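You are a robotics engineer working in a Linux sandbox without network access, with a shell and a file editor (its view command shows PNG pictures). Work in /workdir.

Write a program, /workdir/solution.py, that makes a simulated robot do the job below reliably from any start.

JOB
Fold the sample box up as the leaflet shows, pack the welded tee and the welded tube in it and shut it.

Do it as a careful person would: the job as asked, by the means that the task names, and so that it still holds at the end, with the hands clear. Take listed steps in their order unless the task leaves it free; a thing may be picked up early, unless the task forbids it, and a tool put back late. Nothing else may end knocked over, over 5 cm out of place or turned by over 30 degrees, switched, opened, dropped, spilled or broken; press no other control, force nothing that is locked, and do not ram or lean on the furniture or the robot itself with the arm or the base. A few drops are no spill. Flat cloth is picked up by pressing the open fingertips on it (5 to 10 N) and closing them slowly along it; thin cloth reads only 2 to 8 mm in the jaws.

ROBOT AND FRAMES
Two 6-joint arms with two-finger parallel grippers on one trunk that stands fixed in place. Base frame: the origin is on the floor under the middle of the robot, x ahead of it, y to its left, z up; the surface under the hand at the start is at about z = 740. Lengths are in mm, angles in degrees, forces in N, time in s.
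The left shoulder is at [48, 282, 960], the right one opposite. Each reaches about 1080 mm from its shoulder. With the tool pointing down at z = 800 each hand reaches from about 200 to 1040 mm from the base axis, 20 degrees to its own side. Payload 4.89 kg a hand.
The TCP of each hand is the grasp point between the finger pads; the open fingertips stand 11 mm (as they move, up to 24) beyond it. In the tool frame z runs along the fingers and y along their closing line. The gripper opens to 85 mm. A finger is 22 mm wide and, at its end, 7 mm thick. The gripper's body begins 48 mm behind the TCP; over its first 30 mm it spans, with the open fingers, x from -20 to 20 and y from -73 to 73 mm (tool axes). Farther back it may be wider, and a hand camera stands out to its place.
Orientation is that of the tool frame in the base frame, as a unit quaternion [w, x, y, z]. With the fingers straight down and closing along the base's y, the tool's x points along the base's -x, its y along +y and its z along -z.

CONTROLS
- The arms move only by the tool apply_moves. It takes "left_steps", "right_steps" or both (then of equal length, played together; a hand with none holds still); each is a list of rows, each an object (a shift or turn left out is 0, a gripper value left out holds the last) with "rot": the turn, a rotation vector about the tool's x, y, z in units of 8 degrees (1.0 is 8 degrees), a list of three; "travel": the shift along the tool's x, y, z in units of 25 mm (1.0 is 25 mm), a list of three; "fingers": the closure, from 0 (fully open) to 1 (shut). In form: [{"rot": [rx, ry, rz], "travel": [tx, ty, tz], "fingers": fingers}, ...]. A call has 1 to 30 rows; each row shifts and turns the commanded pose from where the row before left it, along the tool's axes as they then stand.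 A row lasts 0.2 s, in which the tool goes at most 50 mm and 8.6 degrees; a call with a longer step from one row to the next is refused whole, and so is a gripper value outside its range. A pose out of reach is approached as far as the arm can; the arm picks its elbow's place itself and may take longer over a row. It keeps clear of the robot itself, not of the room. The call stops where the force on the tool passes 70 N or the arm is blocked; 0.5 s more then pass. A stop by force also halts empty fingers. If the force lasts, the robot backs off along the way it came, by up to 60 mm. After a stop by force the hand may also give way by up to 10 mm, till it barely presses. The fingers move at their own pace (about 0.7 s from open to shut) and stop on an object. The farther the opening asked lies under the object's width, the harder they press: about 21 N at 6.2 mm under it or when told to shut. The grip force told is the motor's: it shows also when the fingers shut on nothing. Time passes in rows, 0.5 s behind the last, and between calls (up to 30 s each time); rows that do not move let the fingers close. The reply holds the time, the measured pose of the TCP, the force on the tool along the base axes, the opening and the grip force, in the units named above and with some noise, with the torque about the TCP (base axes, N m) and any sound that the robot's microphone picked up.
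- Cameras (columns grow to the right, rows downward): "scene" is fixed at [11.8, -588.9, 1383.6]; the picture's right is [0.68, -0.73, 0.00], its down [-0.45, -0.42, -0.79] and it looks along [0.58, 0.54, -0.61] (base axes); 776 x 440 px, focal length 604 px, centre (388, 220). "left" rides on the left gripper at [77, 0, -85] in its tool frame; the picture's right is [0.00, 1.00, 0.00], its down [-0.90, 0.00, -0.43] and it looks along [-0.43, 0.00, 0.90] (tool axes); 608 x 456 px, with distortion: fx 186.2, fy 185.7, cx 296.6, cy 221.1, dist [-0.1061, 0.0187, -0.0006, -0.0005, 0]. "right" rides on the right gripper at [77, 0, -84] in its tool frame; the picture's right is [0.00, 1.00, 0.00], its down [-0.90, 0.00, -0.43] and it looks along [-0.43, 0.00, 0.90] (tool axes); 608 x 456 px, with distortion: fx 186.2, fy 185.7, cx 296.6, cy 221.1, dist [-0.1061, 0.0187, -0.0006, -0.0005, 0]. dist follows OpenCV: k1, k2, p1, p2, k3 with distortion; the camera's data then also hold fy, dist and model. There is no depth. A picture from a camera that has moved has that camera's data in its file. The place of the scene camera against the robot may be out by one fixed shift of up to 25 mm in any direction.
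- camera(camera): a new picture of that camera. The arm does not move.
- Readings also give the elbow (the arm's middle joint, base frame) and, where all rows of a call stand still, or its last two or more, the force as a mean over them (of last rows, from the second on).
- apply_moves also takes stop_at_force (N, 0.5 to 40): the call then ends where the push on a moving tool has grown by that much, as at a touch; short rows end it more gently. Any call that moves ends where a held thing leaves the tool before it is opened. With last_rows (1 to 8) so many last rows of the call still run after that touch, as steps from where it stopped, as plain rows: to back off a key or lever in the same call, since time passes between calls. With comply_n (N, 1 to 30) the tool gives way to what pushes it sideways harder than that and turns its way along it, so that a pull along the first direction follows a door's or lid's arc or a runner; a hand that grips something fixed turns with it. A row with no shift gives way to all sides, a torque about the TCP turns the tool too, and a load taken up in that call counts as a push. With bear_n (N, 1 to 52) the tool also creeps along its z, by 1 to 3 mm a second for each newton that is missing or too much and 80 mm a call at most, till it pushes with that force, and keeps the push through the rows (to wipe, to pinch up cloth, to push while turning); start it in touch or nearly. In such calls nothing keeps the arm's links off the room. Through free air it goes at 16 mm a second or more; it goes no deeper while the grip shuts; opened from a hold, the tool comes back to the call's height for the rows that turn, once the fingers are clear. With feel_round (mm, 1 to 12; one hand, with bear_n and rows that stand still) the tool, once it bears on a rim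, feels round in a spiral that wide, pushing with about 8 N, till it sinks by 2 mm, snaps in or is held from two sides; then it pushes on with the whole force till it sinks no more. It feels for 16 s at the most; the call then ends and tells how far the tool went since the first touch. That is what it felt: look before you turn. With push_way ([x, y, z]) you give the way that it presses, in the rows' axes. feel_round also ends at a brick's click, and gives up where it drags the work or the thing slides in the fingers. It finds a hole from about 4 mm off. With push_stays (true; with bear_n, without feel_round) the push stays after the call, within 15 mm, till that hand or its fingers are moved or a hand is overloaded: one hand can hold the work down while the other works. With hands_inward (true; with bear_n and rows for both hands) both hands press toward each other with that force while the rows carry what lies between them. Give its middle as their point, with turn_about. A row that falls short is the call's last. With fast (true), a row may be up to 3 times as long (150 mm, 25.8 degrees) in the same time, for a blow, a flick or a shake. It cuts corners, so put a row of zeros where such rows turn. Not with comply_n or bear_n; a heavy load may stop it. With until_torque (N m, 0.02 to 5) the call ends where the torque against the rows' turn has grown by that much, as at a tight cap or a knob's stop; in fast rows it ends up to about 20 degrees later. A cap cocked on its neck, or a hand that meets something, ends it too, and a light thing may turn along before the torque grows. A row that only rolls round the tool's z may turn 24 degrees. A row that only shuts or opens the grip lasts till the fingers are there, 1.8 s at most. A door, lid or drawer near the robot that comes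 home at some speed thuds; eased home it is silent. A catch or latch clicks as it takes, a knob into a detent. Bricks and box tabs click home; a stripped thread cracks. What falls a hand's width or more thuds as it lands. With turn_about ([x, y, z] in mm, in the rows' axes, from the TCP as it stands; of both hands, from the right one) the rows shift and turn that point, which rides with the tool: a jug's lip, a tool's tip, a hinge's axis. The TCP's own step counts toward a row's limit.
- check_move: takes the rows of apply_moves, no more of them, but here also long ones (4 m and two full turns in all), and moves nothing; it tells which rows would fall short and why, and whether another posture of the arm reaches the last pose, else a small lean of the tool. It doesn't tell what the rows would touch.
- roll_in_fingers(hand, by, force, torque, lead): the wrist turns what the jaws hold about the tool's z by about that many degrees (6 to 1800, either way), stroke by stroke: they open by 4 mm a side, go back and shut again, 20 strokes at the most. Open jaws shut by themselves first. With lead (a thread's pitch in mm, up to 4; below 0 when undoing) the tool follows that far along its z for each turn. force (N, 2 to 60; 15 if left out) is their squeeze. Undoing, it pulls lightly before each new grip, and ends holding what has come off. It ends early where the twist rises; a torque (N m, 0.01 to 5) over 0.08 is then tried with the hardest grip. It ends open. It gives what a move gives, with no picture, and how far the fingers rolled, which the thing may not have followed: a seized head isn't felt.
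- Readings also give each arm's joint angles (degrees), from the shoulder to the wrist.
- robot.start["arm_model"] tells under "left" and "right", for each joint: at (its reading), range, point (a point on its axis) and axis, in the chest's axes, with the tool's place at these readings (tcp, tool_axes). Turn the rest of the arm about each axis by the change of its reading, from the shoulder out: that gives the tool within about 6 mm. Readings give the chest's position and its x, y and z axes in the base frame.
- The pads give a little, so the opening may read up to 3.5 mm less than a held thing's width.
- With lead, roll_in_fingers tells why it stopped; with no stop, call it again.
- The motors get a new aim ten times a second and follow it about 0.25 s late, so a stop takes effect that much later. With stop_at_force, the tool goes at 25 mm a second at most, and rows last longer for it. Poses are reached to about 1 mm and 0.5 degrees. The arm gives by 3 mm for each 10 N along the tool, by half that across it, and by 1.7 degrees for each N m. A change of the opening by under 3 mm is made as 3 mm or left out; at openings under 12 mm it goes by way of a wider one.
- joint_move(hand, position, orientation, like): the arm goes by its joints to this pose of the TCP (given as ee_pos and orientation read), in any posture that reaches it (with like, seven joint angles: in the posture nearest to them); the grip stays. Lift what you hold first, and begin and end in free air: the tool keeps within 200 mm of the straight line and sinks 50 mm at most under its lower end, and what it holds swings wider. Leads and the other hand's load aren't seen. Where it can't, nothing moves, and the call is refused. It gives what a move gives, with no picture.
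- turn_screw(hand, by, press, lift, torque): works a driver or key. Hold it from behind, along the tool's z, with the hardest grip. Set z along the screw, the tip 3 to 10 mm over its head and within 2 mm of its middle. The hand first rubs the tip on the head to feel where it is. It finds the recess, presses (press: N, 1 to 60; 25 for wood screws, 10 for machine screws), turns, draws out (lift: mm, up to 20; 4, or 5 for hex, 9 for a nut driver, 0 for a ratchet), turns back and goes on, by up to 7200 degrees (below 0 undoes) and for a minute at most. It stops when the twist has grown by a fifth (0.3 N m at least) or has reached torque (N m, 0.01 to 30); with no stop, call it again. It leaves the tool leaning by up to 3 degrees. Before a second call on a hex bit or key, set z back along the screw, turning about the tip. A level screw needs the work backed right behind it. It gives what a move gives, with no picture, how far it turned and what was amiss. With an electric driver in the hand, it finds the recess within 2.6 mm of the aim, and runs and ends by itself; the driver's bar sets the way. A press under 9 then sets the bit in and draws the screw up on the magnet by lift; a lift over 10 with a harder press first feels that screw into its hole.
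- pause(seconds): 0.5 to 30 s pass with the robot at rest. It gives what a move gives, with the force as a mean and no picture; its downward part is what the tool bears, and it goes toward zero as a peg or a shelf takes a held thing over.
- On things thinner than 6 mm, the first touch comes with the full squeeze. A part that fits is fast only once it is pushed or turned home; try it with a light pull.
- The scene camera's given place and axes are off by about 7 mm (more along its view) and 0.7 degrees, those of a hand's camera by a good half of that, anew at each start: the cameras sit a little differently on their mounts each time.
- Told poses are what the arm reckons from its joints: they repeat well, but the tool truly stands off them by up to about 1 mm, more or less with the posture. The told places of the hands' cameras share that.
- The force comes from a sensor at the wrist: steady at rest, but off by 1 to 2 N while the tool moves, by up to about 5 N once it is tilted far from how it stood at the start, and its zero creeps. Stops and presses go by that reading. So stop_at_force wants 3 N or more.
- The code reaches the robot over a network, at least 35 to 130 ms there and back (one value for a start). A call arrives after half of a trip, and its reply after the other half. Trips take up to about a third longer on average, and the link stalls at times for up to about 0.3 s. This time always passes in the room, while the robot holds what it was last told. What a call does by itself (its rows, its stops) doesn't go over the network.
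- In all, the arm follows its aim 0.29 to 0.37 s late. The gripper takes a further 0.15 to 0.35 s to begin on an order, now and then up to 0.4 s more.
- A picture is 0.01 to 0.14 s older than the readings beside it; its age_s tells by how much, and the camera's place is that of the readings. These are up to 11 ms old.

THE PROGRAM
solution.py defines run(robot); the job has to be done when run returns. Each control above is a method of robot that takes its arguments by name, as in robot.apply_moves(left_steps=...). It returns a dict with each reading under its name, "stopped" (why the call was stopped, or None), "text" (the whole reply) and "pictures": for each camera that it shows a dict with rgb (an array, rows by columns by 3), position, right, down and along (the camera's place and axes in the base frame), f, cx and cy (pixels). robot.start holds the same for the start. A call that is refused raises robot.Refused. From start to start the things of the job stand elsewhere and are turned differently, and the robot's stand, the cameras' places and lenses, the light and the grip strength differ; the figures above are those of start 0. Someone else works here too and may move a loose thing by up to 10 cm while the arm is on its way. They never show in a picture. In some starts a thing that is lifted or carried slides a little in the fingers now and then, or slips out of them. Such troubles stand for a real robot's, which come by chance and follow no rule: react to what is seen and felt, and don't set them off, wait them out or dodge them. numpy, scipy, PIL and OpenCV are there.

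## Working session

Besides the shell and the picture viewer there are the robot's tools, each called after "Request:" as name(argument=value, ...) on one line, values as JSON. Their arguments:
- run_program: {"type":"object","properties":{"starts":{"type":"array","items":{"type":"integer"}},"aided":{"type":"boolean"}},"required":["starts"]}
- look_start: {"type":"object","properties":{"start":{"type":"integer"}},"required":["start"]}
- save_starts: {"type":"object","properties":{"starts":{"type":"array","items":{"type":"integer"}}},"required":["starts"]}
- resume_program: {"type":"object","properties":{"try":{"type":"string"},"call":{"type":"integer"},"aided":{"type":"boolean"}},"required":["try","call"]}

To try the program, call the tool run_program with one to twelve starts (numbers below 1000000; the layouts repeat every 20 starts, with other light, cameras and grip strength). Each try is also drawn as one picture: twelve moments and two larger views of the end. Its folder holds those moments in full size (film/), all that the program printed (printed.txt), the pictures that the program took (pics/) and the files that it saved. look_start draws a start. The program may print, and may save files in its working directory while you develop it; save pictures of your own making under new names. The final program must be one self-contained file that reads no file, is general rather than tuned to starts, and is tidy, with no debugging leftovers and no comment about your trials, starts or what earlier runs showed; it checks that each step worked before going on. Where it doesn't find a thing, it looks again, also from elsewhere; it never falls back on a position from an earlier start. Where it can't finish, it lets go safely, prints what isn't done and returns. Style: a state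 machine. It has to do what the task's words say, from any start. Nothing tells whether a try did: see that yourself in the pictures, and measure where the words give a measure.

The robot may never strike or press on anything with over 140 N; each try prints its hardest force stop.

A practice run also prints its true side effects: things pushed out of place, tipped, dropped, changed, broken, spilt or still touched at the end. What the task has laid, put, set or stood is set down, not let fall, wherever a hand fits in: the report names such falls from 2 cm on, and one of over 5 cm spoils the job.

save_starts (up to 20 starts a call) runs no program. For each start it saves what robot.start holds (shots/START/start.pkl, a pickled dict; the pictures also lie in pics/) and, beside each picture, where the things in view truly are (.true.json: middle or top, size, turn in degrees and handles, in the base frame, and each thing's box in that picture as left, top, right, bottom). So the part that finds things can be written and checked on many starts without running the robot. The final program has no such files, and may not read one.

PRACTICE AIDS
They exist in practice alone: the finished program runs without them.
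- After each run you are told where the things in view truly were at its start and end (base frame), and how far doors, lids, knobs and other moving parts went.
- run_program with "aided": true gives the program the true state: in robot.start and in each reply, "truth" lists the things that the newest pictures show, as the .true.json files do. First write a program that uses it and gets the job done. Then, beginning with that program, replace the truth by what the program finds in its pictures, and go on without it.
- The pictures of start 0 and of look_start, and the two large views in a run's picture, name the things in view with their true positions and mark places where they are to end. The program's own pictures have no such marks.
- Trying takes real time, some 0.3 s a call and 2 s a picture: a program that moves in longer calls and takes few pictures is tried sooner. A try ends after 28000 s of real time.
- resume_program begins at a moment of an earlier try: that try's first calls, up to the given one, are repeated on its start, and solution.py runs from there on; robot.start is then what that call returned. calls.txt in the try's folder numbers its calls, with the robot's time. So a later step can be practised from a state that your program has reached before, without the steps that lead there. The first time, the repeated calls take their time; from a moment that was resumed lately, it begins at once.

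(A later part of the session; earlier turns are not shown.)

```bash
cd /workdir; cat src/b_view.py src/d_parts.py; ls runs/086_start613/pics | grep png | sed -n '38,60p' | tr '\n' ' '; ls runs/086_start612/pics | grep png | tail -12 | tr '\n' ' '; ls runs/086_start614/pics | grep png | tail -12 | tr '\n' ' '; cat dev/off.py
```

```text
# ---------------------------------------------------------------------------------------------- pictures

class View:
    """A picture, sorted by colour, and the camera that took it."""

    TABLE_SHARES = np.array([0.305, 0.370, 0.325])

    def __init__(self, picture, mount, greenness=0.035):
        self.picture, self.mount = picture, mount
        self.axes = np.column_stack([picture[k] for k in ('right', 'down', 'along')])
        self.focal = np.array([picture['f'], picture.get('fy', picture['f'])])
        self.centre = np.array([picture['cx'], picture['cy']])
        self.dist = np.array(picture.get('dist', [0] * 5), float)
        rgb = picture['rgb'].astype(np.float32) + 1
        shares = rgb / rgb.sum(2, keepdims=True)
        green = (shares[..., 1] - shares[..., 0] > 0.035) & (shares[..., 1] > shares[..., 2]) & (rgb.sum(2) > 120)
        if green.sum() > 500:
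            rgb *= (self.TABLE_SHARES / np.median(shares[green], axis=0)).astype(np.float32)
        self.rgb = rgb
        soft = cv2.GaussianBlur(rgb, (0, 0), 0.8)
        total = soft.sum(2)
        red, yellow = (soft[..., 0] - soft[..., 1]) / total, (soft[..., 1] - soft[..., 2]) / total
        self.table = (red < -greenness) & (yellow > 0.01) & (total > 90)
        self.card = (red > 0.025) & (red < 0.14) & (yellow > 0.04) & (yellow < 0.16) & (total > 70)
        self.other = ~self.table & ~self.card & (total > 150)

    def in_glare(self):
        """The same view with paler green counted as table, as it looks round bright steel."""
        return View(self.picture, self.mount, 0.02)

    def frame(self):
        """The camera's place and axes, corrected by what is known of its mount."""
        return self.picture['position'] + self.axes @ self.mount[:3], self.axes @ rotation(self.mount[3:])

    def project(self, points):
        place, axes = self.frame()
        p = (points - place) @ axes
        x, y = np.moveaxis(p[..., :2] / np.maximum(p[..., 2:], 1.0), -1, 0)
        shrink = np.minimum(1, 3 / np.maximum(np.hypot(x, y), 1e-9))
        x, y = x * shrink, y * shrink
        k1, k2, p1, p2, k3 = self.dist
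        r = x * x + y * y
        g = 1 + r * (k1 + r * (k2 + r * k3))
        bent = np.stack([x * g + 2 * p1 * x * y + p2 * (r + 2 * x * x), y * g + p1 * (r + 2 * y * y) + 2 * p2 * x * y], -1)
        return bent * self.focal + self.centre

    @staticmethod
    def sample(image, pixels, outside=0):
        pixels = pixels.astype(np.float32)
        return cv2.remap(np.asarray(image, np.float32), pixels[..., 0], pixels[..., 1], cv2.INTER_LINEAR,
                         borderMode=cv2.BORDER_CONSTANT, borderValue=outside)

    def cover(self, outlines):
        """The pixels that these flat outlines in space cover."""
        mask = np.zeros(self.card.shape, np.uint8)
        for outline in outlines:
            cv2.fillPoly(mask, [np.round(self.project(outline) * 16).astype(np.int32)], 1, shift=4)
        return mask

    @staticmethod
    def total(votes, cover):
        return cv2.mean(votes, cover)[0] * cv2.countNonZero(cover)

    def rim(self, pixels, normals, reach):
        """Along each normal, where card gives way to table (in pixels from the point), or nan."""
        steps = np.arange(-reach - 3, reach + 3.1, 0.5)
        line = pixels[:, None] + steps[:, None] * normals[:, None]
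        aside = normals[:, None, ::-1] * [1, -1]
        colour = sum(self.sample(self.rgb, line + k * aside) for k in (-1, 0, 1))
        redness = colour[..., 0] - 0.8 * colour[..., 1]
        fall = (redness[:, :-4] - redness[:, 4:])[:, 3:-3]
        before, peak, after = fall[:, :-2], fall[:, 1:-1], fall[:, 2:]
        fits = (self.sample(self.card, line)[:, :-12] > 0.5) & (self.sample(self.table, line)[:, 12:] > 0.5)
        fits &= (peak >= before) & (peak >= after) & (peak > 15)
        places = steps[6:-6] + 0.25 * (after - before) / np.maximum(2 * peak - before - after, 1e-3)
        best = np.arange(len(pixels)), np.argmax(peak * fits * (1 - 0.3 * abs(steps[6:-6]) / reach), axis=1)
        return np.where(fits[best], places[best], np.nan)


class TableMap:
    """What some views show of the table's plane, on a grid."""

    CELL = 3.0
    GRID = np.stack(np.meshgrid(np.arange(150, 1000, CELL), np.arange(-750, 750, CELL), [TABLE], indexing='ij'), -1)[:, :, 0]

    def __init__(self, views, height=0):
        self.table = self.card = self.other = False
        for view in views:
            pixels = view.project(self.GRID + UP * height)
            self.table = self.table | (view.sample(view.table, pixels) > 0.9)
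            self.card = self.card | (view.sample(view.card, pixels) > 0.9)
            self.other = self.other | (view.sample(view.other, pixels) > 0.5)

    def bare(self, points):
        cells = np.round((points - self.GRID[0, 0])[:, :2] / self.CELL).astype(int)
        return bool(np.all((cells >= 0) & (cells < self.table.shape)) and self.table[tuple(cells.T)].mean() > 0.99)

    def front_edge(self, y):
        """The x of the table's front edge at a y, and how the edge is turned."""
        first = np.argmax(self.table, axis=0)
        columns = [j for j, i in enumerate(first) if i > 3 and self.table[i:i + 8, j].all() and not self.card[:i, j].any()]
        if len(columns) < 60:
            raise Trouble('the edge of the table is not to be seen')
        points = self.GRID[first[columns], columns]
        slope, offset = siegelslopes(points[:, 0], points[:, 1] - y)
        for _ in range(2):
            near = abs(points[:, 0] - offset - slope * (points[:, 1] - y)) < 6
            slope, offset = np.polyfit(points[near, 1] - y, points[near, 0], 1)
        return offset, -np.degrees(np.arctan(slope))

    def patches(self, mask, thinnest):
        """The points of each patch in a mask, the largest patch first."""
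        size = int(thinnest / self.CELL) | 1
        mask = cv2.morphologyEx(mask.astype(np.uint8), cv2.MORPH_OPEN, np.ones((size, size), np.uint8))
        count, labels = cv2.connectedComponents(mask)
        return sorted((self.GRID[labels == i] for i in range(1, count)), key=len, reverse=True)


def climb(score, state, steps, halvings):
    """Changes values of a state, in ever finer steps, as long as that raises the score."""
    best = score()
    for scale in 0.5 ** np.arange(halvings + 1):
        rising = True
        while rising:
            rising = False
            for name, sign in itertools.product(steps, (1, -1)):
                before = state[name]
                state[name] += sign * scale * steps[name]
                value = score()
                if value > best:
                    best, rising = value, True
                else:
                    state[name] = before
    return best


# ---------------------------------------------------------------------------------------------- the parts

TEE = np.array([(-20, 0), (20, 0), (20, 3), (5, 3), (1.5, 6.5), (1.5, 21), (-1.5, 21), (-1.5, 6.5), (-5, 3), (-20, 3)])
TOPPLED_TEE = (TEE - [20, 3]) @ rotation(UP * 135.8)[:2, :2] - [13.3, 0]
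TUBE = np.array([(-10, 0), (10, 0), (10, 20), (-10, 20)])
SHAPES = {  # each part's length, and the cross-sections of the ways it can lie, with their odds
    'tee': (80, [(TEE, 1), (TOPPLED_TEE, 0.9), (TOPPLED_TEE * [-1, 1], 0.9)]),
    'tube': (90, [(TUBE, 1)]),
}
OTHER = {'tee': 'tube', 'tube': 'tee'}


class Part:
    """A welded sample lying at some level above the table: a cross-section drawn out along its yaw."""

    def __init__(self, length, section, level, x, y, yaw):
        self.length, self.section, self.level = length, section, level
        self.toppled = section[:, 1].max() > 25
        self.state = {'x': x, 'y': y, 'yaw': yaw}
        self.match = 0.0

    def middle(self):
        return np.array([self.state['x'], self.state['y'], TABLE])

    def distance(self, other):
        return np.linalg.norm(self.middle() - other.middle())

    def corners(self):
        ends = [np.column_stack([np.full(len(self.section), s * self.length / 2), self.section]) for s in (1, -1)]
        return np.vstack(ends) @ rotation(UP * self.state['yaw']).T + self.middle() + UP * self.level

    def outlines(self):
        a, b = np.split(self.corners(), 2)
        return [a, b, *np.stack([a, b, np.roll(b, 1, axis=0), np.roll(a, 1, axis=0)], axis=1)]

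    def fit(self, view, odds=1):
        """Fits the pose to a view; `match` tells how well shape and picture cover each other, if all of it is in view."""
        ground = view.table | view.card
        votes = view.other - 1.0 * ground
        climb(lambda: view.total(votes, view.cover(self.outlines())), self.state, {'x': 4, 'y': 4, 'yaw': 4}, 3)
        cover = view.cover(self.outlines())
        if cover[10:-10, 10:-10].sum() == cover.sum():
            around = cv2.dilate(cover, np.ones((13, 13), np.uint8)) > cv2.dilate(cover, np.ones((3, 3), np.uint8))
            self.match = odds * np.sum(view.other & (cover > 0)) / (cover.sum() + np.sum(around & ~ground) + 1)
        return self


def sightings(view, station, name, level=0):
    """All that could be this part lying at a level above the table, by what a view shows."""
    chart = TableMap([view], level + 10)
    length, stances = SHAPES[name]
    parts = []
    for patch in chart.patches(chart.other, 9):
        (x, y), sizes, angle = cv2.minAreaRect(patch[:, :2].astype(np.float32))
        if 60 < max(sizes) < 140 and min(sizes) < 80 and np.linalg.norm(patch[0] - view.frame()[0]) < 700:
            yaw = angle + 90 * (sizes[1] > sizes[0])
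            parts += [Part(length, section, level, x, y, yaw).fit(view, odds) for section, odds in stances]
    return [part for part in parts if part.match > 0.6 and station.local(part.middle())[0] > 10 - INSET]
210_right.png 221_right.png 226_left.png 237_left.png 248_left.png 253_right.png 258_left.png 267_left.png 276_left.png 281_right.png 282_left.png 286_right.png 295_right.png 304_right.png 315_right.png 327_right.png 354_right.png 360_right.png 364_left.png 375_left.png 394_left.png 395_right.png 396_left.png 451_left.png 452_right.png 454_right.png 456_right.png 458_left.png 459_right.png 484_left.png 485_right.png 495_left.png 496_right.png 502_left.png 503_right.png 473_right.png 474_left.png 476_left.png 478_left.png 480_right.png 481_left.png 508_right.png 509_left.png 519_right.png 520_left.png 526_right.png 527_left.png """Offline access to the source parts."""
import sys, json, glob, pickle, time
G = {}
for f in sorted(glob.glob('/workdir/src/*.py')):
    exec(compile(open(f).read(), f, 'exec'), globals())
def pic(path):
    c = json.load(open(path.replace('.png', '.json')))
    c['rgb'] = cv2.imread(path)[:, :, ::-1].copy()
    return c
def overlay(view, box, s=2):
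    im = cv2.resize(view.picture['rgb'][:, :, ::-1], None, fx=s, fy=s, interpolation=cv2.INTER_CUBIC)
    pt = lambda p: tuple(np.round(((p + 0.5) * s - 0.5) * 16).astype(int))
    for o in box.outlines():
        cv2.polylines(im, [np.round(((view.project(o) + 0.5) * s - 0.5) * 16).astype(np.int32)], True, (255, 0, 0), 1, cv2.LINE_AA, 4)
    kept, face, px, out = box.silhouette(view)
    if len(kept):
        sh = view.rim(px, out, 2)
        for p, o, d in zip(px, out, sh):
            cv2.circle(im, pt(p + (0 if np.isnan(d) else d) * o), 24, (0, 0, 255) if np.isnan(d) else (0, 255, 255), -1, cv2.LINE_AA, 4)
    return im
def tile(ims, cols, out='/workdir/tmp/m.png'):
    h = max(i.shape[0] for i in ims); w = max(i.shape[1] for i in ims)
    W = np.zeros((h * -(-len(ims) // cols), w * min(cols, len(ims)), 3), np.uint8)
    for k, i in enumerate(ims): W[k // cols * h:k // cols * h + i.shape[0], k % cols * w:k % cols * w + i.shape[1]] = i
    cv2.imwrite(out, W)
```

```bash
cd /workdir; md5sum solution.py tmp/final_085.py; wc -l src/*.py; cat src/g_job.py
```

```text
4d8537b90777c780869cfd7017339628  solution.py
4d8537b90777c780869cfd7017339628  tmp/final_085.py
   64 src/a_base.py
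  136 src/b_view.py
  226 src/c_blank.py
   60 src/d_parts.py
  146 src/e_hand.py
  346 src/f_folds.py
  433 src/g_job.py
   33 src/h_run.py
 1444 total


# ---------------------------------------------------------------------------------------------- the job

class Job:
    """The states of the job. Each looks, does what is left of its step, checks it, and returns the next state."""

    def __init__(self, robot):
        self.robot = robot
        self.left, self.right = Hand(robot, 'left'), Hand(robot, 'right')
        self.front = self.back = None   # the hands again, by the end of the box that they work from
        self.holder = None              # the hand that pins the box down
        self.box = None
        self.station = None             # the place on the table where the box is folded
        self.unsure = ()                # the creases that the last fold may have changed
        self.parts = {}
        self.fallen = set()             # the parts that have slipped from the fingers since they were last picked up

    # ---- looking

    def lid_raised(self):
        return 'back' in self.unsure

    def go_to_post(self, hand, y=150, z=170):
        """Takes a hand to where it looks at the box from its own end, above all that stands on the table."""
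        if hand is self.back and self.lid_raised():
            y, z = y + 150, 260
        end = 1 if hand is self.back else -1
        y = min(y + max(end * self.station.local(self.box.at([0, 0, 0]))[1], 0), 560)
        hand.hop(self.station.pose([35, end * y, z], width=85))

    def look(self, hand):
        """Measures the box anew. With the lid raised it takes both hands' cameras to see all of it."""
        hands = [hand]
        if self.lid_raised():
            self.go_to_post(self.back)
            self.unpin()
            hands = [self.back, self.front]
        for y, z in ((150, 170), (110, 250), (220, 250)):
            for hand in hands:
                self.go_to_post(hand, y, z)
            views = [hand.view() for hand in hands]
            if self.box.measure(views, self.unsure):
                return views[-1]
        raise Trouble('the box does not look as it should')

    def spot(self, view, name, least):
        """Takes note of a part if a view shows it well enough, the nearer to where it was the better."""
        def rating(part):
            return part.match - part.distance(self.parts[name]) / 1000

        seen = sightings(view, self.station, name)
        if name in self.fallen and self.lid_raised():
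            seen += [part for part in sightings(view, self.station, name, WALL) if abs(self.box.local(part.middle())[1] + 78) < 9]
        seen = [part for part in seen if rating(part) > least and part.distance(self.parts[OTHER[name]]) > 22]
        if seen:
            self.parts[name] = max(seen, key=rating)
        return bool(seen)

    def find_part(self, hand, name):
        """Looks for a part where it was last seen or held, then from around there."""
        last = self.station.local(self.parts[name].middle())
        limit = self.station.local(self.box.at(-10 * Y))[1] if self.lid_raised() else ACROSS if hand is self.front else np.inf
        for shift, least in (((0, 0, 130), 0.72), ((-40, -90, 190), 0.68), ((40, 90, 190), 0.64), ((0, 0, 150), 0.55)):
            x, y, z = last + shift
            place = self.station.at([np.clip(x, -30, 70), min(y, limit), 0])
            place += unit(hand.foot - place) * max(hand.distance(place) - FAR, 0)
            hand.hop(tool_pose(place + UP * z, camera=self.station.way(-X), width=85))
            view = hand.view()
            if self.spot(view, name, least) or self.spot(view.in_glare(), name, 0.8):
                return
        raise Trouble(f'the {name} is not to be seen')

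    def find_both_parts(self, views):
        """Picks the tee and the tube out of these views, and out of more from both ends of the table if in doubt."""
        seen = {name: [] for name in SHAPES}
        for y, hand in [*itertools.product((300, 520), (self.front, self.back)), (None, None)]:
            for view, name in itertools.product(views, seen):
                seen[name] += sightings(view, self.station, name)
            pairs = [pair for pair in itertools.product(*seen.values()) if Part.distance(*pair) > 40]
            best = max(pairs, key=lambda pair: pair[0].match + pair[1].match, default=())
            if best and min(part.match for part in best) > (0.85 if hand else 0.65):
                self.parts = dict(zip(seen, best))
                return
            if hand:
                self.go_to_post(hand, y)
                views = [hand.view()]
        raise Trouble('the tee and the tube are not both to be seen')

    def calibrate(self, hand):
        """Learns how a hand's camera sits, from pictures of the flat blank from several sides; returns some of them."""
        middle, views = self.box.at([0, 60, 0]), []
        for bearing, x, y in ((0, 30, 110), (-70, -10, 0), (70, -10, 0), (0, 30, -30)):
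            camera = rotation(UP * bearing * hand.side) @ -X
            hand.fly(tool_pose(middle + [x, y * hand.side, 170], camera=camera, width=85))
            views.append(hand.view())
        hand.fly(tool_pose(np.array([middle[0] + 30, 350 * hand.side, TABLE + 260]), width=85))
        hand.mount[:] = 0
        self.box.search(views)
        if self.box.refine(views, POSE, hand.mount) < 0.9:
            hand.mount[:] = 0
            raise Trouble('the pictures of the blank do not agree')
        return [views[0], views[3], hand.view()]

    # ---- keeping the box still

    def place(self):
        """Moves the box toward the station, keeping it clear of the leaflet; tells whether it had to be moved."""
        box, station = self.box, self.station
        strict = min(box.state['side+'], box.state['side-']) < 60
        shift, angle = station.at([0, 0, 0]) - box.at([0, 0, 0]), station.state['yaw'] - box.state['yaw']
        askew = abs(angle) > (3 if strict else 8) and box.height('flap') < 8
        if askew and shift[0] > -12:
            self.go_to_post(self.back, 260)
            swing(self.front, self.back, box, angle)
            self.go_to_post(self.back, 260)
        elif askew or abs(shift[0]) > (5 if strict else 20) or abs(shift[1]) > (20 if strict else 35):
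            shift *= X if askew else 1
            self.go_to_post(self.back, 250, 260)
            slide(self.front, box, shift)
        else:
            return False
        return True

    def get_ready(self):
        """Parks any part that lies in the way, and has the box at the station."""
        self.unpin()
        for _ in range(14):
            view = self.look(self.front)
            for name in self.parts:
                self.spot(view, name, 0.75)
            if not (self.park_a_part() or self.place()):
                return
        raise Trouble('the box does not get to its place')

    def pin(self, holder, point, force=40):
        """Has one hand hold the box down at the station, and the other look at it."""
        self.get_ready()
        worker = self.back if holder is self.front else self.front
        if holder is self.back:
            self.look(holder)
        self.go_to_post(worker)
        aim = self.box.at(point)
        hold(holder, self.box, np.array(point, float), 30 if holder is self.front else -30, force)
        self.holder = holder
        if not self.lid_raised():
            self.look(worker)
        if np.linalg.norm(self.box.at(point) - aim) > 8:
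            raise Trouble('the box was not where the fingers came down')

    def unpin(self):
        if self.holder:
            release(self.holder)
            self.go_to_post(self.holder)
            self.holder = None

    def fold(self, hand, expected, action, *arguments):
        """Works on some creases, which should come to about the expected angles, and measures them."""
        self.unsure = tuple(expected)
        action(hand, self.box, *arguments)
        self.box.state.update(expected)
        self.look(hand)

    def require(self, crease, low, high=120):
        if not low <= self.box.state[crease] <= high:
            raise Trouble(f'the {crease.rstrip("+-")} crease stands at {self.box.state[crease]:.0f} degrees')

    def lift(self, hand, panel, expected, *arguments):
        """Gets a panel's edge far enough off the table for a finger to pass under it."""
        if self.box.height(panel) < 15:
            self.fold(hand, expected, scoop, *arguments)
        if self.box.height(panel) < 13:
            raise Trouble(f'the {panel.rstrip("+-")} panel did not come off the table')

    # ---- moving the parts

    def pick(self, hand, name):
        """Takes a part across its middle and lifts it a little; returns how far it may hang below the fingertips."""
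        self.fallen.discard(name)
        part = self.parts[name]
        along = rotation(UP * part.state['yaw'])[:, 0]
        camera = along * np.sign(along @ [-1, 0.5 * np.sign(part.state['y']), 0])
        pointing, width = hand.downward(part.middle()), 56
        if self.is_packed(name) and self.box.local(part.middle())[1] < -22:
            pointing, width = self.box.way(ray(-110)), 48 if part.toppled else 32
        depth = (8 if self.box.covers(part.middle()) else 6) + width / 2 * np.linalg.norm(pointing[:2])

        def pose(z):
            return tool_pose(part.middle() + UP * (part.level + z), pointing, camera)

        hand.fly(pose(110), pose(60), width=width)
        if hand.touch(pose(depth), step=5):
            raise Trouble(f'the fingers came down on something at the {name}')
        now = copy.deepcopy(part).fit(hand.view())
        if now.match < 0.5 or now.distance(part) > 10:
            raise Trouble(f'the {name} is no longer where it was seen')
        if not 1.2 < hand.grip(0) < 42:
            raise Trouble(f'the {name} is not between the fingers')
        hand.carrying = True
        # A toppled tee turns in the fingers till they hold its plate's rim; after a leaning grip one end hangs lower.
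        hang = (22 if part.toppled else depth) + part.length / 2 * abs(pointing @ along)
        hand.move(pose(hang + 26))
        return hang

    def carry(self, hand, name, route):
        """Takes the held part along a route and sets it down by touch."""
        try:
            hand.move(*route, step=16)
            if not hand.touch(hand.shifted(UP * (TABLE - hand.tips()[2])), force=4):
                raise Trouble(f'the {name} found nothing to stand on')
        except Trouble:
            self.fallen.add(name)
            raise
        finally:
            self.parts[name].state.update(x=hand.p[0], y=hand.p[1])
        hand.carrying = False
        hand.grip(hand.opening() + 14)
        hand.fly(hand.shifted(UP * 110))

    def in_the_way(self, points):
        """Whether any of these points is where the blank or the hands have to go, or on the lid's side."""
        x, y, _ = self.station.local(points).T
        if np.any((y > -210) | (abs(x) < 28) & (y > -295)):
            return True
        x, y, _ = self.box.local(points).T
        return bool(np.any((abs(x) < 165) & (y > -210)))

    def free_spot(self, hand):
        """A bare place on the table beyond the front end, within a hand's reach; else the middle of the blank."""
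        self.go_to_post(self.front, 280)
        chart = TableMap([self.front.view()])
        around = np.array([[x, y, 0] for x in range(-54, 55, 6) for y in range(-36, 37, 6)])
        for y, x in itertools.product(range(-260, -500, -15), (90, -90, 60, -60, 0, 130)):
            spot = self.station.at([x, y, 0])
            in_reach = self.front.distance(spot) > NEAR and hand.distance(spot) < FAR
            if in_reach and chart.bare(spot + around) and not self.in_the_way(spot + around):
                return spot
        if hand is self.front:
            raise Trouble('there is no room to park a part')
        return self.box.at([0, 0, 0])

    def park_a_part(self):
        """Moves one part out of the way of the folding; tells whether there was one to move."""
        names = [name for name, part in self.parts.items() if self.in_the_way(part.corners())]
        if not names or self.box.state['front'] > 80:
            return False
        name = min(names, key=lambda name: self.station.local(self.parts[name].middle())[1])
        middle = self.parts[name].middle()
        within_reach = self.front.distance(middle) < FAR and self.station.local(middle)[1] < ACROSS
        hand, other = (self.front, self.back) if within_reach else (self.back, self.front)
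        self.go_to_post(self.back, 330 if hand is self.back else 560, 260)
        spot = self.free_spot(hand)
        if other is self.front:
            self.go_to_post(other, 560, 260)
        self.find_part(hand, name)
        hang = self.pick(hand, name)
        inward = np.array([min(hand.p[0], self.station.state['x'] + 90), *hand.p[1:]])
        above = self.station.pose(self.station.local(spot) + UP * (hang + 26))
        self.carry(hand, name, [(inward, hand.R), (inward, above[1]), above])
        self.go_to_post(hand, 330, 260)
        self.find_part(self.front, name)
        return True

    def is_packed(self, name):
        x, y, _ = self.box.local(self.parts[name].corners()).T
        return abs(x).max() < 95 and abs(y).max() < 82

    def berth(self, name):
        """Where along the box a part is to lie: in the half that the other leaves free."""
        other = OTHER[name]
        return -25 if self.is_packed(other) and self.box.local(self.parts[other].middle())[1] > 0 else 28

    def put_in(self, name):
        route = [[0, -150, 26], [0, -135, WALL + 11], [0, -34, WALL + 11], [0, self.berth(name), 29]]
        first = 3 if self.is_packed(name) else 2 if self.parts[name].level else 0
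        hang = self.pick(self.front, name)
        self.carry(self.front, name, [self.box.pose(point + UP * hang) for point in route[first:]])

    def back_off(self):
        """Frees the hands after a setback, the holder last, and takes each to its end, the one farther across first."""
        hands = self.left, self.right
        steps = [hand.retreat for hand in hands if hand is not self.holder]
        if self.holder:
            steps.append(functools.partial(release, self.holder))
        if self.station:
            steps += [functools.partial(self.go_to_post, hand, 300, 260)
                      for hand in sorted(hands, key=lambda hand: hand.side * hand.p[1])]
        for step in steps:
            try:
                step()
            except (Trouble, self.robot.Refused) as trouble:
                print(f'While drawing back: {trouble}.')
        self.holder = None

    # ---- the states

    def survey(self):
        hands = self.left, self.right
        for hand in hands:
            hand.fly(hand.shifted(UP * max(TABLE + 320 - hand.p[2], 0)), width=85)
        for x, y in ((500, 300), (420, 160), (560, 450)):
            for hand in hands:
                hand.fly(tool_pose(np.array([x, y * hand.side, TABLE + 300]), width=85))
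            views = [hand.view() for hand in hands]
            box = find_blank(views + [View(self.robot.camera(camera='scene')['pictures']['scene'], np.zeros(6))])
            if box:
                self.box = box
                break
        else:
            raise Trouble('the blank is not to be seen')
        for hand in hands:
            hand.fly(tool_pose(np.array([500, 350 * hand.side, TABLE + 300]), width=85))
        views += self.calibrate(self.left) + self.calibrate(self.right)
        lid_side = self.box.lid_side
        self.front, self.back = hands[::-lid_side]
        y = np.clip(self.box.state['y'] * lid_side, -30, 0) * lid_side
        edge, yaw = TableMap(views).front_edge(y)
        self.station = Box(edge + INSET, y, yaw, lid_side)
        self.find_both_parts(views)
        return 'clear'

    def clear(self):
        self.get_ready()
        return 'sides'

    def sides(self):
        for s, mark in ((-1, '-'), (1, '+')):
            side = 'side' + mark
            if not 78 < self.box.state[side] < 112:
                self.pin(self.front, [-13 * s, -35, CARD])
                self.lift(self.back, side, {side: 22}, np.array([140 * s, 10, 0]), s * X, 49, 32, Y)
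                self.fold(self.back, {side: 94, 'front ear' + mark: -38, 'back ear' + mark: -38}, bend_side, s)
                self.require(side, 78, 112)
        return 'back_ears'

    def ears(self, hand, end, sy):
        for s, mark in ((1, '+'), (-1, '-')):
            ear = f'{end} ear{mark}'
            if self.box.state[ear] < 40:
                self.fold(hand, {ear: 84, 'side' + mark: 86}, bend_ear, s, sy)
                self.require(ear, 40)
                self.box.state[ear] = 84

    def back_ears(self):
        self.pin(self.front, [0, -5, CARD], 20)
        self.ears(self.back, 'back', 1)
        return 'front_ears'

    def front_ears(self):
        self.pin(self.back, [0, 25, CARD])
        self.ears(self.front, 'front', -1)
        return 'front_wall'

    def front_wall(self):
        if not self.holder:
            self.pin(self.back, [0, 25, CARD])
        if self.box.state['front'] < 38:
            self.lift(self.front, 'inner', {'top': 14, 'inner': 8}, np.array([0, -184, 0]), -Y, 51, 37)
            self.fold(self.front, {'front': 50, 'top': 16, 'inner': 2}, raise_front)
            self.require('front', 38)
        return 'inner_wall'

    def inner_wall(self):
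        if not self.holder:
            self.pin(self.back, [0, 25, CARD])
        locked = {'front': 89.5, 'top': 88, 'inner': 91.5}
        crease_front(self.front, self.box)
        roll_front(self.front, self.box)
        self.box.state.update(locked | dict.fromkeys(('side+', 'side-', 'front ear+', 'front ear-'), 89.5))
        self.fold(self.front, locked, seat_front)
        self.require('front', 80)
        if self.box.height('inner') > 62:
            raise Trouble('the inner wall has come up again')
        self.box.state.update(locked)
        self.unsure = ()
        return 'back_wall'

    def back_wall(self):
        self.pin(self.front, [0, -30, CARD])
        self.lift(self.back, 'flap', {'lid': 6, 'flap': 11}, np.array([0, 323.6, 0]), Y, 193, 104)
        self.fold(self.back, {'back': 48, 'lid': 36, 'flap': 5}, raise_back)
        self.require('back', 30)
        self.require('lid', 20)
        return 'wings'

    def wings(self):
        for s, wing in ((-1, 'wing-'), (1, 'wing+')):
            if self.box.state[wing] < 80:
                self.pin(self.front, [0, -30, CARD])
                back, lid, flap = self.box.lid_angles()
                self.fold(self.back, {wing: 103, 'back': back - 3, 'lid': lid, 'flap': flap}, bend_wing, s)
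                self.require(wing, 80, 150)
                self.box.state[wing] = 103
                self.unsure = 'back', 'lid', 'flap'
        return 'flap'

    def flap(self):
        self.pin(self.front, [0, -30, CARD])
        self.fold(self.back, {'flap': 53, 'back': 37, 'lid': 30}, bend_flap)
        self.require('flap', 35)
        return 'pack'

    def pack(self):
        for name in sorted(self.parts, key=lambda name: -self.box.local(self.parts[name].middle())[1]):
            self.look(self.front)
            self.find_part(self.front, name)
            x, y, _ = self.box.local(self.parts[name].middle())
            if abs(x) < 140 and -140 < y < -85 and not self.parts[name].level:
                # It lies so close in front of the box that no finger fits in between.
                slide(self.front, self.box, self.box.way((y + 152) * Y), self.berth(name))
                return 'pack'
            if not self.is_packed(name) or name in self.fallen and y > -50:
                self.put_in(name)
        self.look(self.front)
        for name in self.parts:
            self.find_part(self.front, name)
            if not self.is_packed(name):
                raise Trouble(f'the {name} is not in the box')
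        return 'shut'

    def lid_is_below(self, height):
        return self.box.state['back'] > 75 and self.box.height('lid') < height

    def shut(self):
        self.look(self.front)
        closed = {'back': 88, 'lid': 94, 'flap': 86}
        if self.lid_is_below(WALL + 45):
            self.fold(self.front, closed, press_lid)
        else:
            self.fold(self.front, closed, shut_lid, self.back)
        if not self.lid_is_below(WALL + 16):
            raise Trouble('the lid does not stay down')
        return 'done'
```

```bash
cd /workdir; cat runs/086_start613/printed.txt; tail -30 runs/086_start613/calls.txt; ls runs/086_start613/pics | tail -40; cat dev/off.py
```

```text
Could not pack the tee and the tube: the tube is no longer where it was seen.
Could not pack the tee and the tube: the tube is not to be seen.
Could not pack the tee and the tube: the tube is not to be seen.
Could not pack the tee and the tube: the tube is not to be seen.
Could not pack the tee and the tube: the tube is not to be seen.
Could not pack the tee and the tube: the tube is not to be seen.
Could not pack the tee and the tube: the tube is not to be seen.
Could not pack the tee and the tube: the tube is not to be seen.
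Not done: pack the tee and the tube; shut the lid.
539 1191.5 s apply_moves
540 1191.6 s camera
541 1193.7 s apply_moves
542 1193.8 s camera
543 1195.2 s pause
544 1196.3 s pause
545 1198.4 s apply_moves
546 1199.2 s apply_moves
547 1201.3 s apply_moves
548 1203.0 s apply_moves
549 1205.1 s apply_moves
550 1207.6 s apply_moves
551 1207.7 s camera
552 1207.8 s camera
553 1211.5 s apply_moves
554 1211.6 s camera
555 1213.9 s apply_moves
556 1214.0 s camera
557 1216.5 s apply_moves
558 1216.6 s camera
559 1218.7 s apply_moves
560 1218.8 s camera
561 1220.2 s pause
562 1221.2 s pause
563 1223.3 s apply_moves
564 1224.2 s apply_moves
565 1226.3 s apply_moves
566 1228.0 s apply_moves
567 1229.1 s pause
568 1230.2 s pause
562_right.json
562_right.png
564_right.json
564_right.png
574_left.json
574_left.png
575_right.json
575_right.png
577_right.json
577_right.png
579_right.json
579_right.png
581_right.json
581_right.png
583_right.json
583_right.png
592_left.json
592_left.png
593_right.json
593_right.png
595_right.json
595_right.png
597_right.json
597_right.png
599_right.json
599_right.png
601_right.json
601_right.png
610_left.json
610_left.png
611_right.json
611_right.png
614_right.json
614_right.png
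616_right.json
616_right.png
618_right.json
618_right.png
620_right.json
620_right.png
"""Offline access to the source parts."""
import sys, json, glob, pickle, time
G = {}
for f in sorted(glob.glob('/workdir/src/*.py')):
    exec(compile(open(f).read(), f, 'exec'), globals())
def pic(path):
    c = json.load(open(path.replace('.png', '.json')))
    c['rgb'] = cv2.imread(path)[:, :, ::-1].copy()
    return c
def overlay(view, box, s=2):
    im = cv2.resize(view.picture['rgb'][:, :, ::-1], None, fx=s, fy=s, interpolation=cv2.INTER_CUBIC)
    pt = lambda p: tuple(np.round(((p + 0.5) * s - 0.5) * 16).astype(int))
    for o in box.outlines():
        cv2.polylines(im, [np.round(((view.project(o) + 0.5) * s - 0.5) * 16).astype(np.int32)], True, (255, 0, 0), 1, cv2.LINE_AA, 4)
    kept, face, px, out = box.silhouette(view)
    if len(kept):
        sh = view.rim(px, out, 2)
        for p, o, d in zip(px, out, sh):
            cv2.circle(im, pt(p + (0 if np.isnan(d) else d) * o), 24, (0, 0, 255) if np.isnan(d) else (0, 255, 255), -1, cv2.LINE_AA, 4)
    return im
def tile(ims, cols, out='/workdir/tmp/m.png'):
    h = max(i.shape[0] for i in ims); w = max(i.shape[1] for i in ims)
    W = np.zeros((h * -(-len(ims) // cols), w * min(cols, len(ims)), 3), np.uint8)
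    for k, i in enumerate(ims): W[k // cols * h:k // cols * h + i.shape[0], k % cols * w:k % cols * w + i.shape[1]] = i
    cv2.imwrite(out, W)
```

```bash
cd /workdir; ls runs/086_start613/pics | grep png | awk -F_ '$1>425' | tr '\n' ' '; cat src/d_parts.py; cat dev/seq.py; cat src/a_base.py
```

```text
428_left.png 429_right.png 430_left.png 431_right.png 462_left.png 463_right.png 464_left.png 465_right.png 482_left.png 483_right.png 484_left.png 485_right.png 488_right.png 491_right.png 500_left.png 501_right.png 503_right.png 505_right.png 507_right.png 509_right.png 518_left.png 519_right.png 521_right.png 524_right.png 526_right.png 528_right.png 537_left.png 538_right.png 540_right.png 542_right.png 544_right.png 546_right.png 555_left.png 556_right.png 558_right.png 560_right.png 562_right.png 564_right.png 574_left.png 575_right.png 577_right.png 579_right.png 581_right.png 583_right.png 592_left.png 593_right.png 595_right.png 597_right.png 599_right.png 601_right.png 610_left.png 611_right.png 614_right.png 616_right.png 618_right.png 620_right.png 

# ---------------------------------------------------------------------------------------------- the parts

TEE = np.array([(-20, 0), (20, 0), (20, 3), (5, 3), (1.5, 6.5), (1.5, 21), (-1.5, 21), (-1.5, 6.5), (-5, 3), (-20, 3)])
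TOPPLED_TEE = (TEE - [20, 3]) @ rotation(UP * 135.8)[:2, :2] - [13.3, 0]
TUBE = np.array([(-10, 0), (10, 0), (10, 20), (-10, 20)])
SHAPES = {  # each part's length, and the cross-sections of the ways it can lie, with their odds
    'tee': (80, [(TEE, 1), (TOPPLED_TEE, 0.9), (TOPPLED_TEE * [-1, 1], 0.9)]),
    'tube': (90, [(TUBE, 1)]),
}
OTHER = {'tee': 'tube', 'tube': 'tee'}


class Part:
    """A welded sample lying at some level above the table: a cross-section drawn out along its yaw."""

    def __init__(self, length, section, level, x, y, yaw):
        self.length, self.section, self.level = length, section, level
        self.toppled = section[:, 1].max() > 25
        self.state = {'x': x, 'y': y, 'yaw': yaw}
        self.match = 0.0

    def middle(self):
        return np.array([self.state['x'], self.state['y'], TABLE])

    def distance(self, other):
        return np.linalg.norm(self.middle() - other.middle())

    def corners(self):
        ends = [np.column_stack([np.full(len(self.section), s * self.length / 2), self.section]) for s in (1, -1)]
        return np.vstack(ends) @ rotation(UP * self.state['yaw']).T + self.middle() + UP * self.level

    def outlines(self):
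        a, b = np.split(self.corners(), 2)
        return [a, b, *np.stack([a, b, np.roll(b, 1, axis=0), np.roll(a, 1, axis=0)], axis=1)]

    def fit(self, view, odds=1):
        """Fits the pose to a view; `match` tells how well shape and picture cover each other, if all of it is in view."""
        ground = view.table | view.card
        votes = view.other - 1.0 * ground
        climb(lambda: view.total(votes, view.cover(self.outlines())), self.state, {'x': 4, 'y': 4, 'yaw': 4}, 3)
        cover = view.cover(self.outlines())
        if cover[10:-10, 10:-10].sum() == cover.sum():
            around = cv2.dilate(cover, np.ones((13, 13), np.uint8)) > cv2.dilate(cover, np.ones((3, 3), np.uint8))
            self.match = odds * np.sum(view.other & (cover > 0)) / (cover.sum() + np.sum(around & ~ground) + 1)
        return self


def sightings(view, station, name, level=0):
    """All that could be this part lying at a level above the table, by what a view shows."""
    chart = TableMap([view], level + 10)
    length, stances = SHAPES[name]
    parts = []
    for patch in chart.patches(chart.other, 9):
        (x, y), sizes, angle = cv2.minAreaRect(patch[:, :2].astype(np.float32))
        if 60 < max(sizes) < 140 and min(sizes) < 80 and np.linalg.norm(patch[0] - view.frame()[0]) < 700:
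            yaw = angle + 90 * (sizes[1] > sizes[0])
            parts += [Part(length, section, level, x, y, yaw).fit(view, odds) for section, odds in stances]
    return [part for part in parts if part.match > 0.6 and station.local(part.middle())[0] > 10 - INSET]
import sys,glob,json,cv2,numpy as np
ims=[]
for spec in sys.argv[1:]:
    run,a,b=spec.split(':')
    for f in sorted(glob.glob('/workdir/runs/%s/pics/*.png'%run)):
        n=int(f.split('/')[-1].split('_')[0])
        if int(a)<=n<=int(b) and 'scene' not in f:
            im=cv2.resize(cv2.imread(f)[:380],None,fx=0.55,fy=0.55,interpolation=cv2.INTER_AREA)
            p=json.load(open(f.replace('.png','.json')))['position']
            cv2.putText(im,'%s %s %d,%d,%d'%(run[-3:],f.split('/')[-1][:-4],*p),(3,14),0,0.45,(0,255,255),1); ims.append(im)
while len(ims)%5: ims.append(ims[0]*0)
cv2.imwrite('/workdir/tmp/m.png',np.vstack([np.hstack(ims[i:i+5]) for i in range(0,len(ims),5)]))
"""Folds the sample box up as its leaflet shows, packs the welded tee and the welded tube, and shuts it.

One hand works from the front wall's end of the blank and the other from the lid's end; as a rule one of them pins the
box down while the other bends a crease. A model of the blank, fitted to the hand cameras' pictures after each fold,
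tells where the box is and how far its creases stand.
"""
import collections
import copy
import functools
import itertools

import cv2
import numpy as np
from scipy.spatial.transform import Rotation
from scipy.stats import siegelslopes

TABLE = 740.0   # the height of the table's top
CARD = 3.0      # the card's thickness
WALL = 52.0     # the height of the folded box's front wall
INSET = 162.0   # how far from the table's edge the box is folded: a finger fits on either side of the flat blank
NEAR, FAR = 305.0, 860.0   # how near to and how far from its first axis an arm reaches straight down to the table
ACROSS = 370.0  # how far the front end's hand may go toward the lid's end without meeting the other hand
X, Y, UP = np.eye(3)


class Trouble(Exception):
    """A step did not work."""


def sind(a):
    return np.sin(np.radians(a))


def cosd(a):
    return np.cos(np.radians(a))


def unit(v):
    return np.asarray(v, float) / np.linalg.norm(v)


def rotation(vector):
    """The matrix of a rotation vector in degrees."""
    return cv2.Rodrigues(np.radians(np.array(vector, float)))[0]


def rotvec(R):
    return np.degrees(Rotation.from_matrix(R).as_rotvec())


def ray(a):
    """The direction that rises by an angle from y toward z."""
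    return np.array([0, cosd(a), sind(a)])


def finger_reach(width):
    """How far the fingertips stand beyond the TCP at this opening."""
    return np.sqrt(57.15 ** 2 - (width / 2 - 4.9) ** 2) - 32.9


def tool_pose(tips, pointing=-UP, camera=-X, width=0, edge=0):
    z = unit(pointing)
    x = unit(camera - z * np.dot(camera, z))
    return tips - z * finger_reach(width) - x * edge, np.column_stack([x, np.cross(z, x), z])
```

```bash
cd /workdir; python3 dev/seq.py 086_start613:484:546
```

```text
(no output)
```

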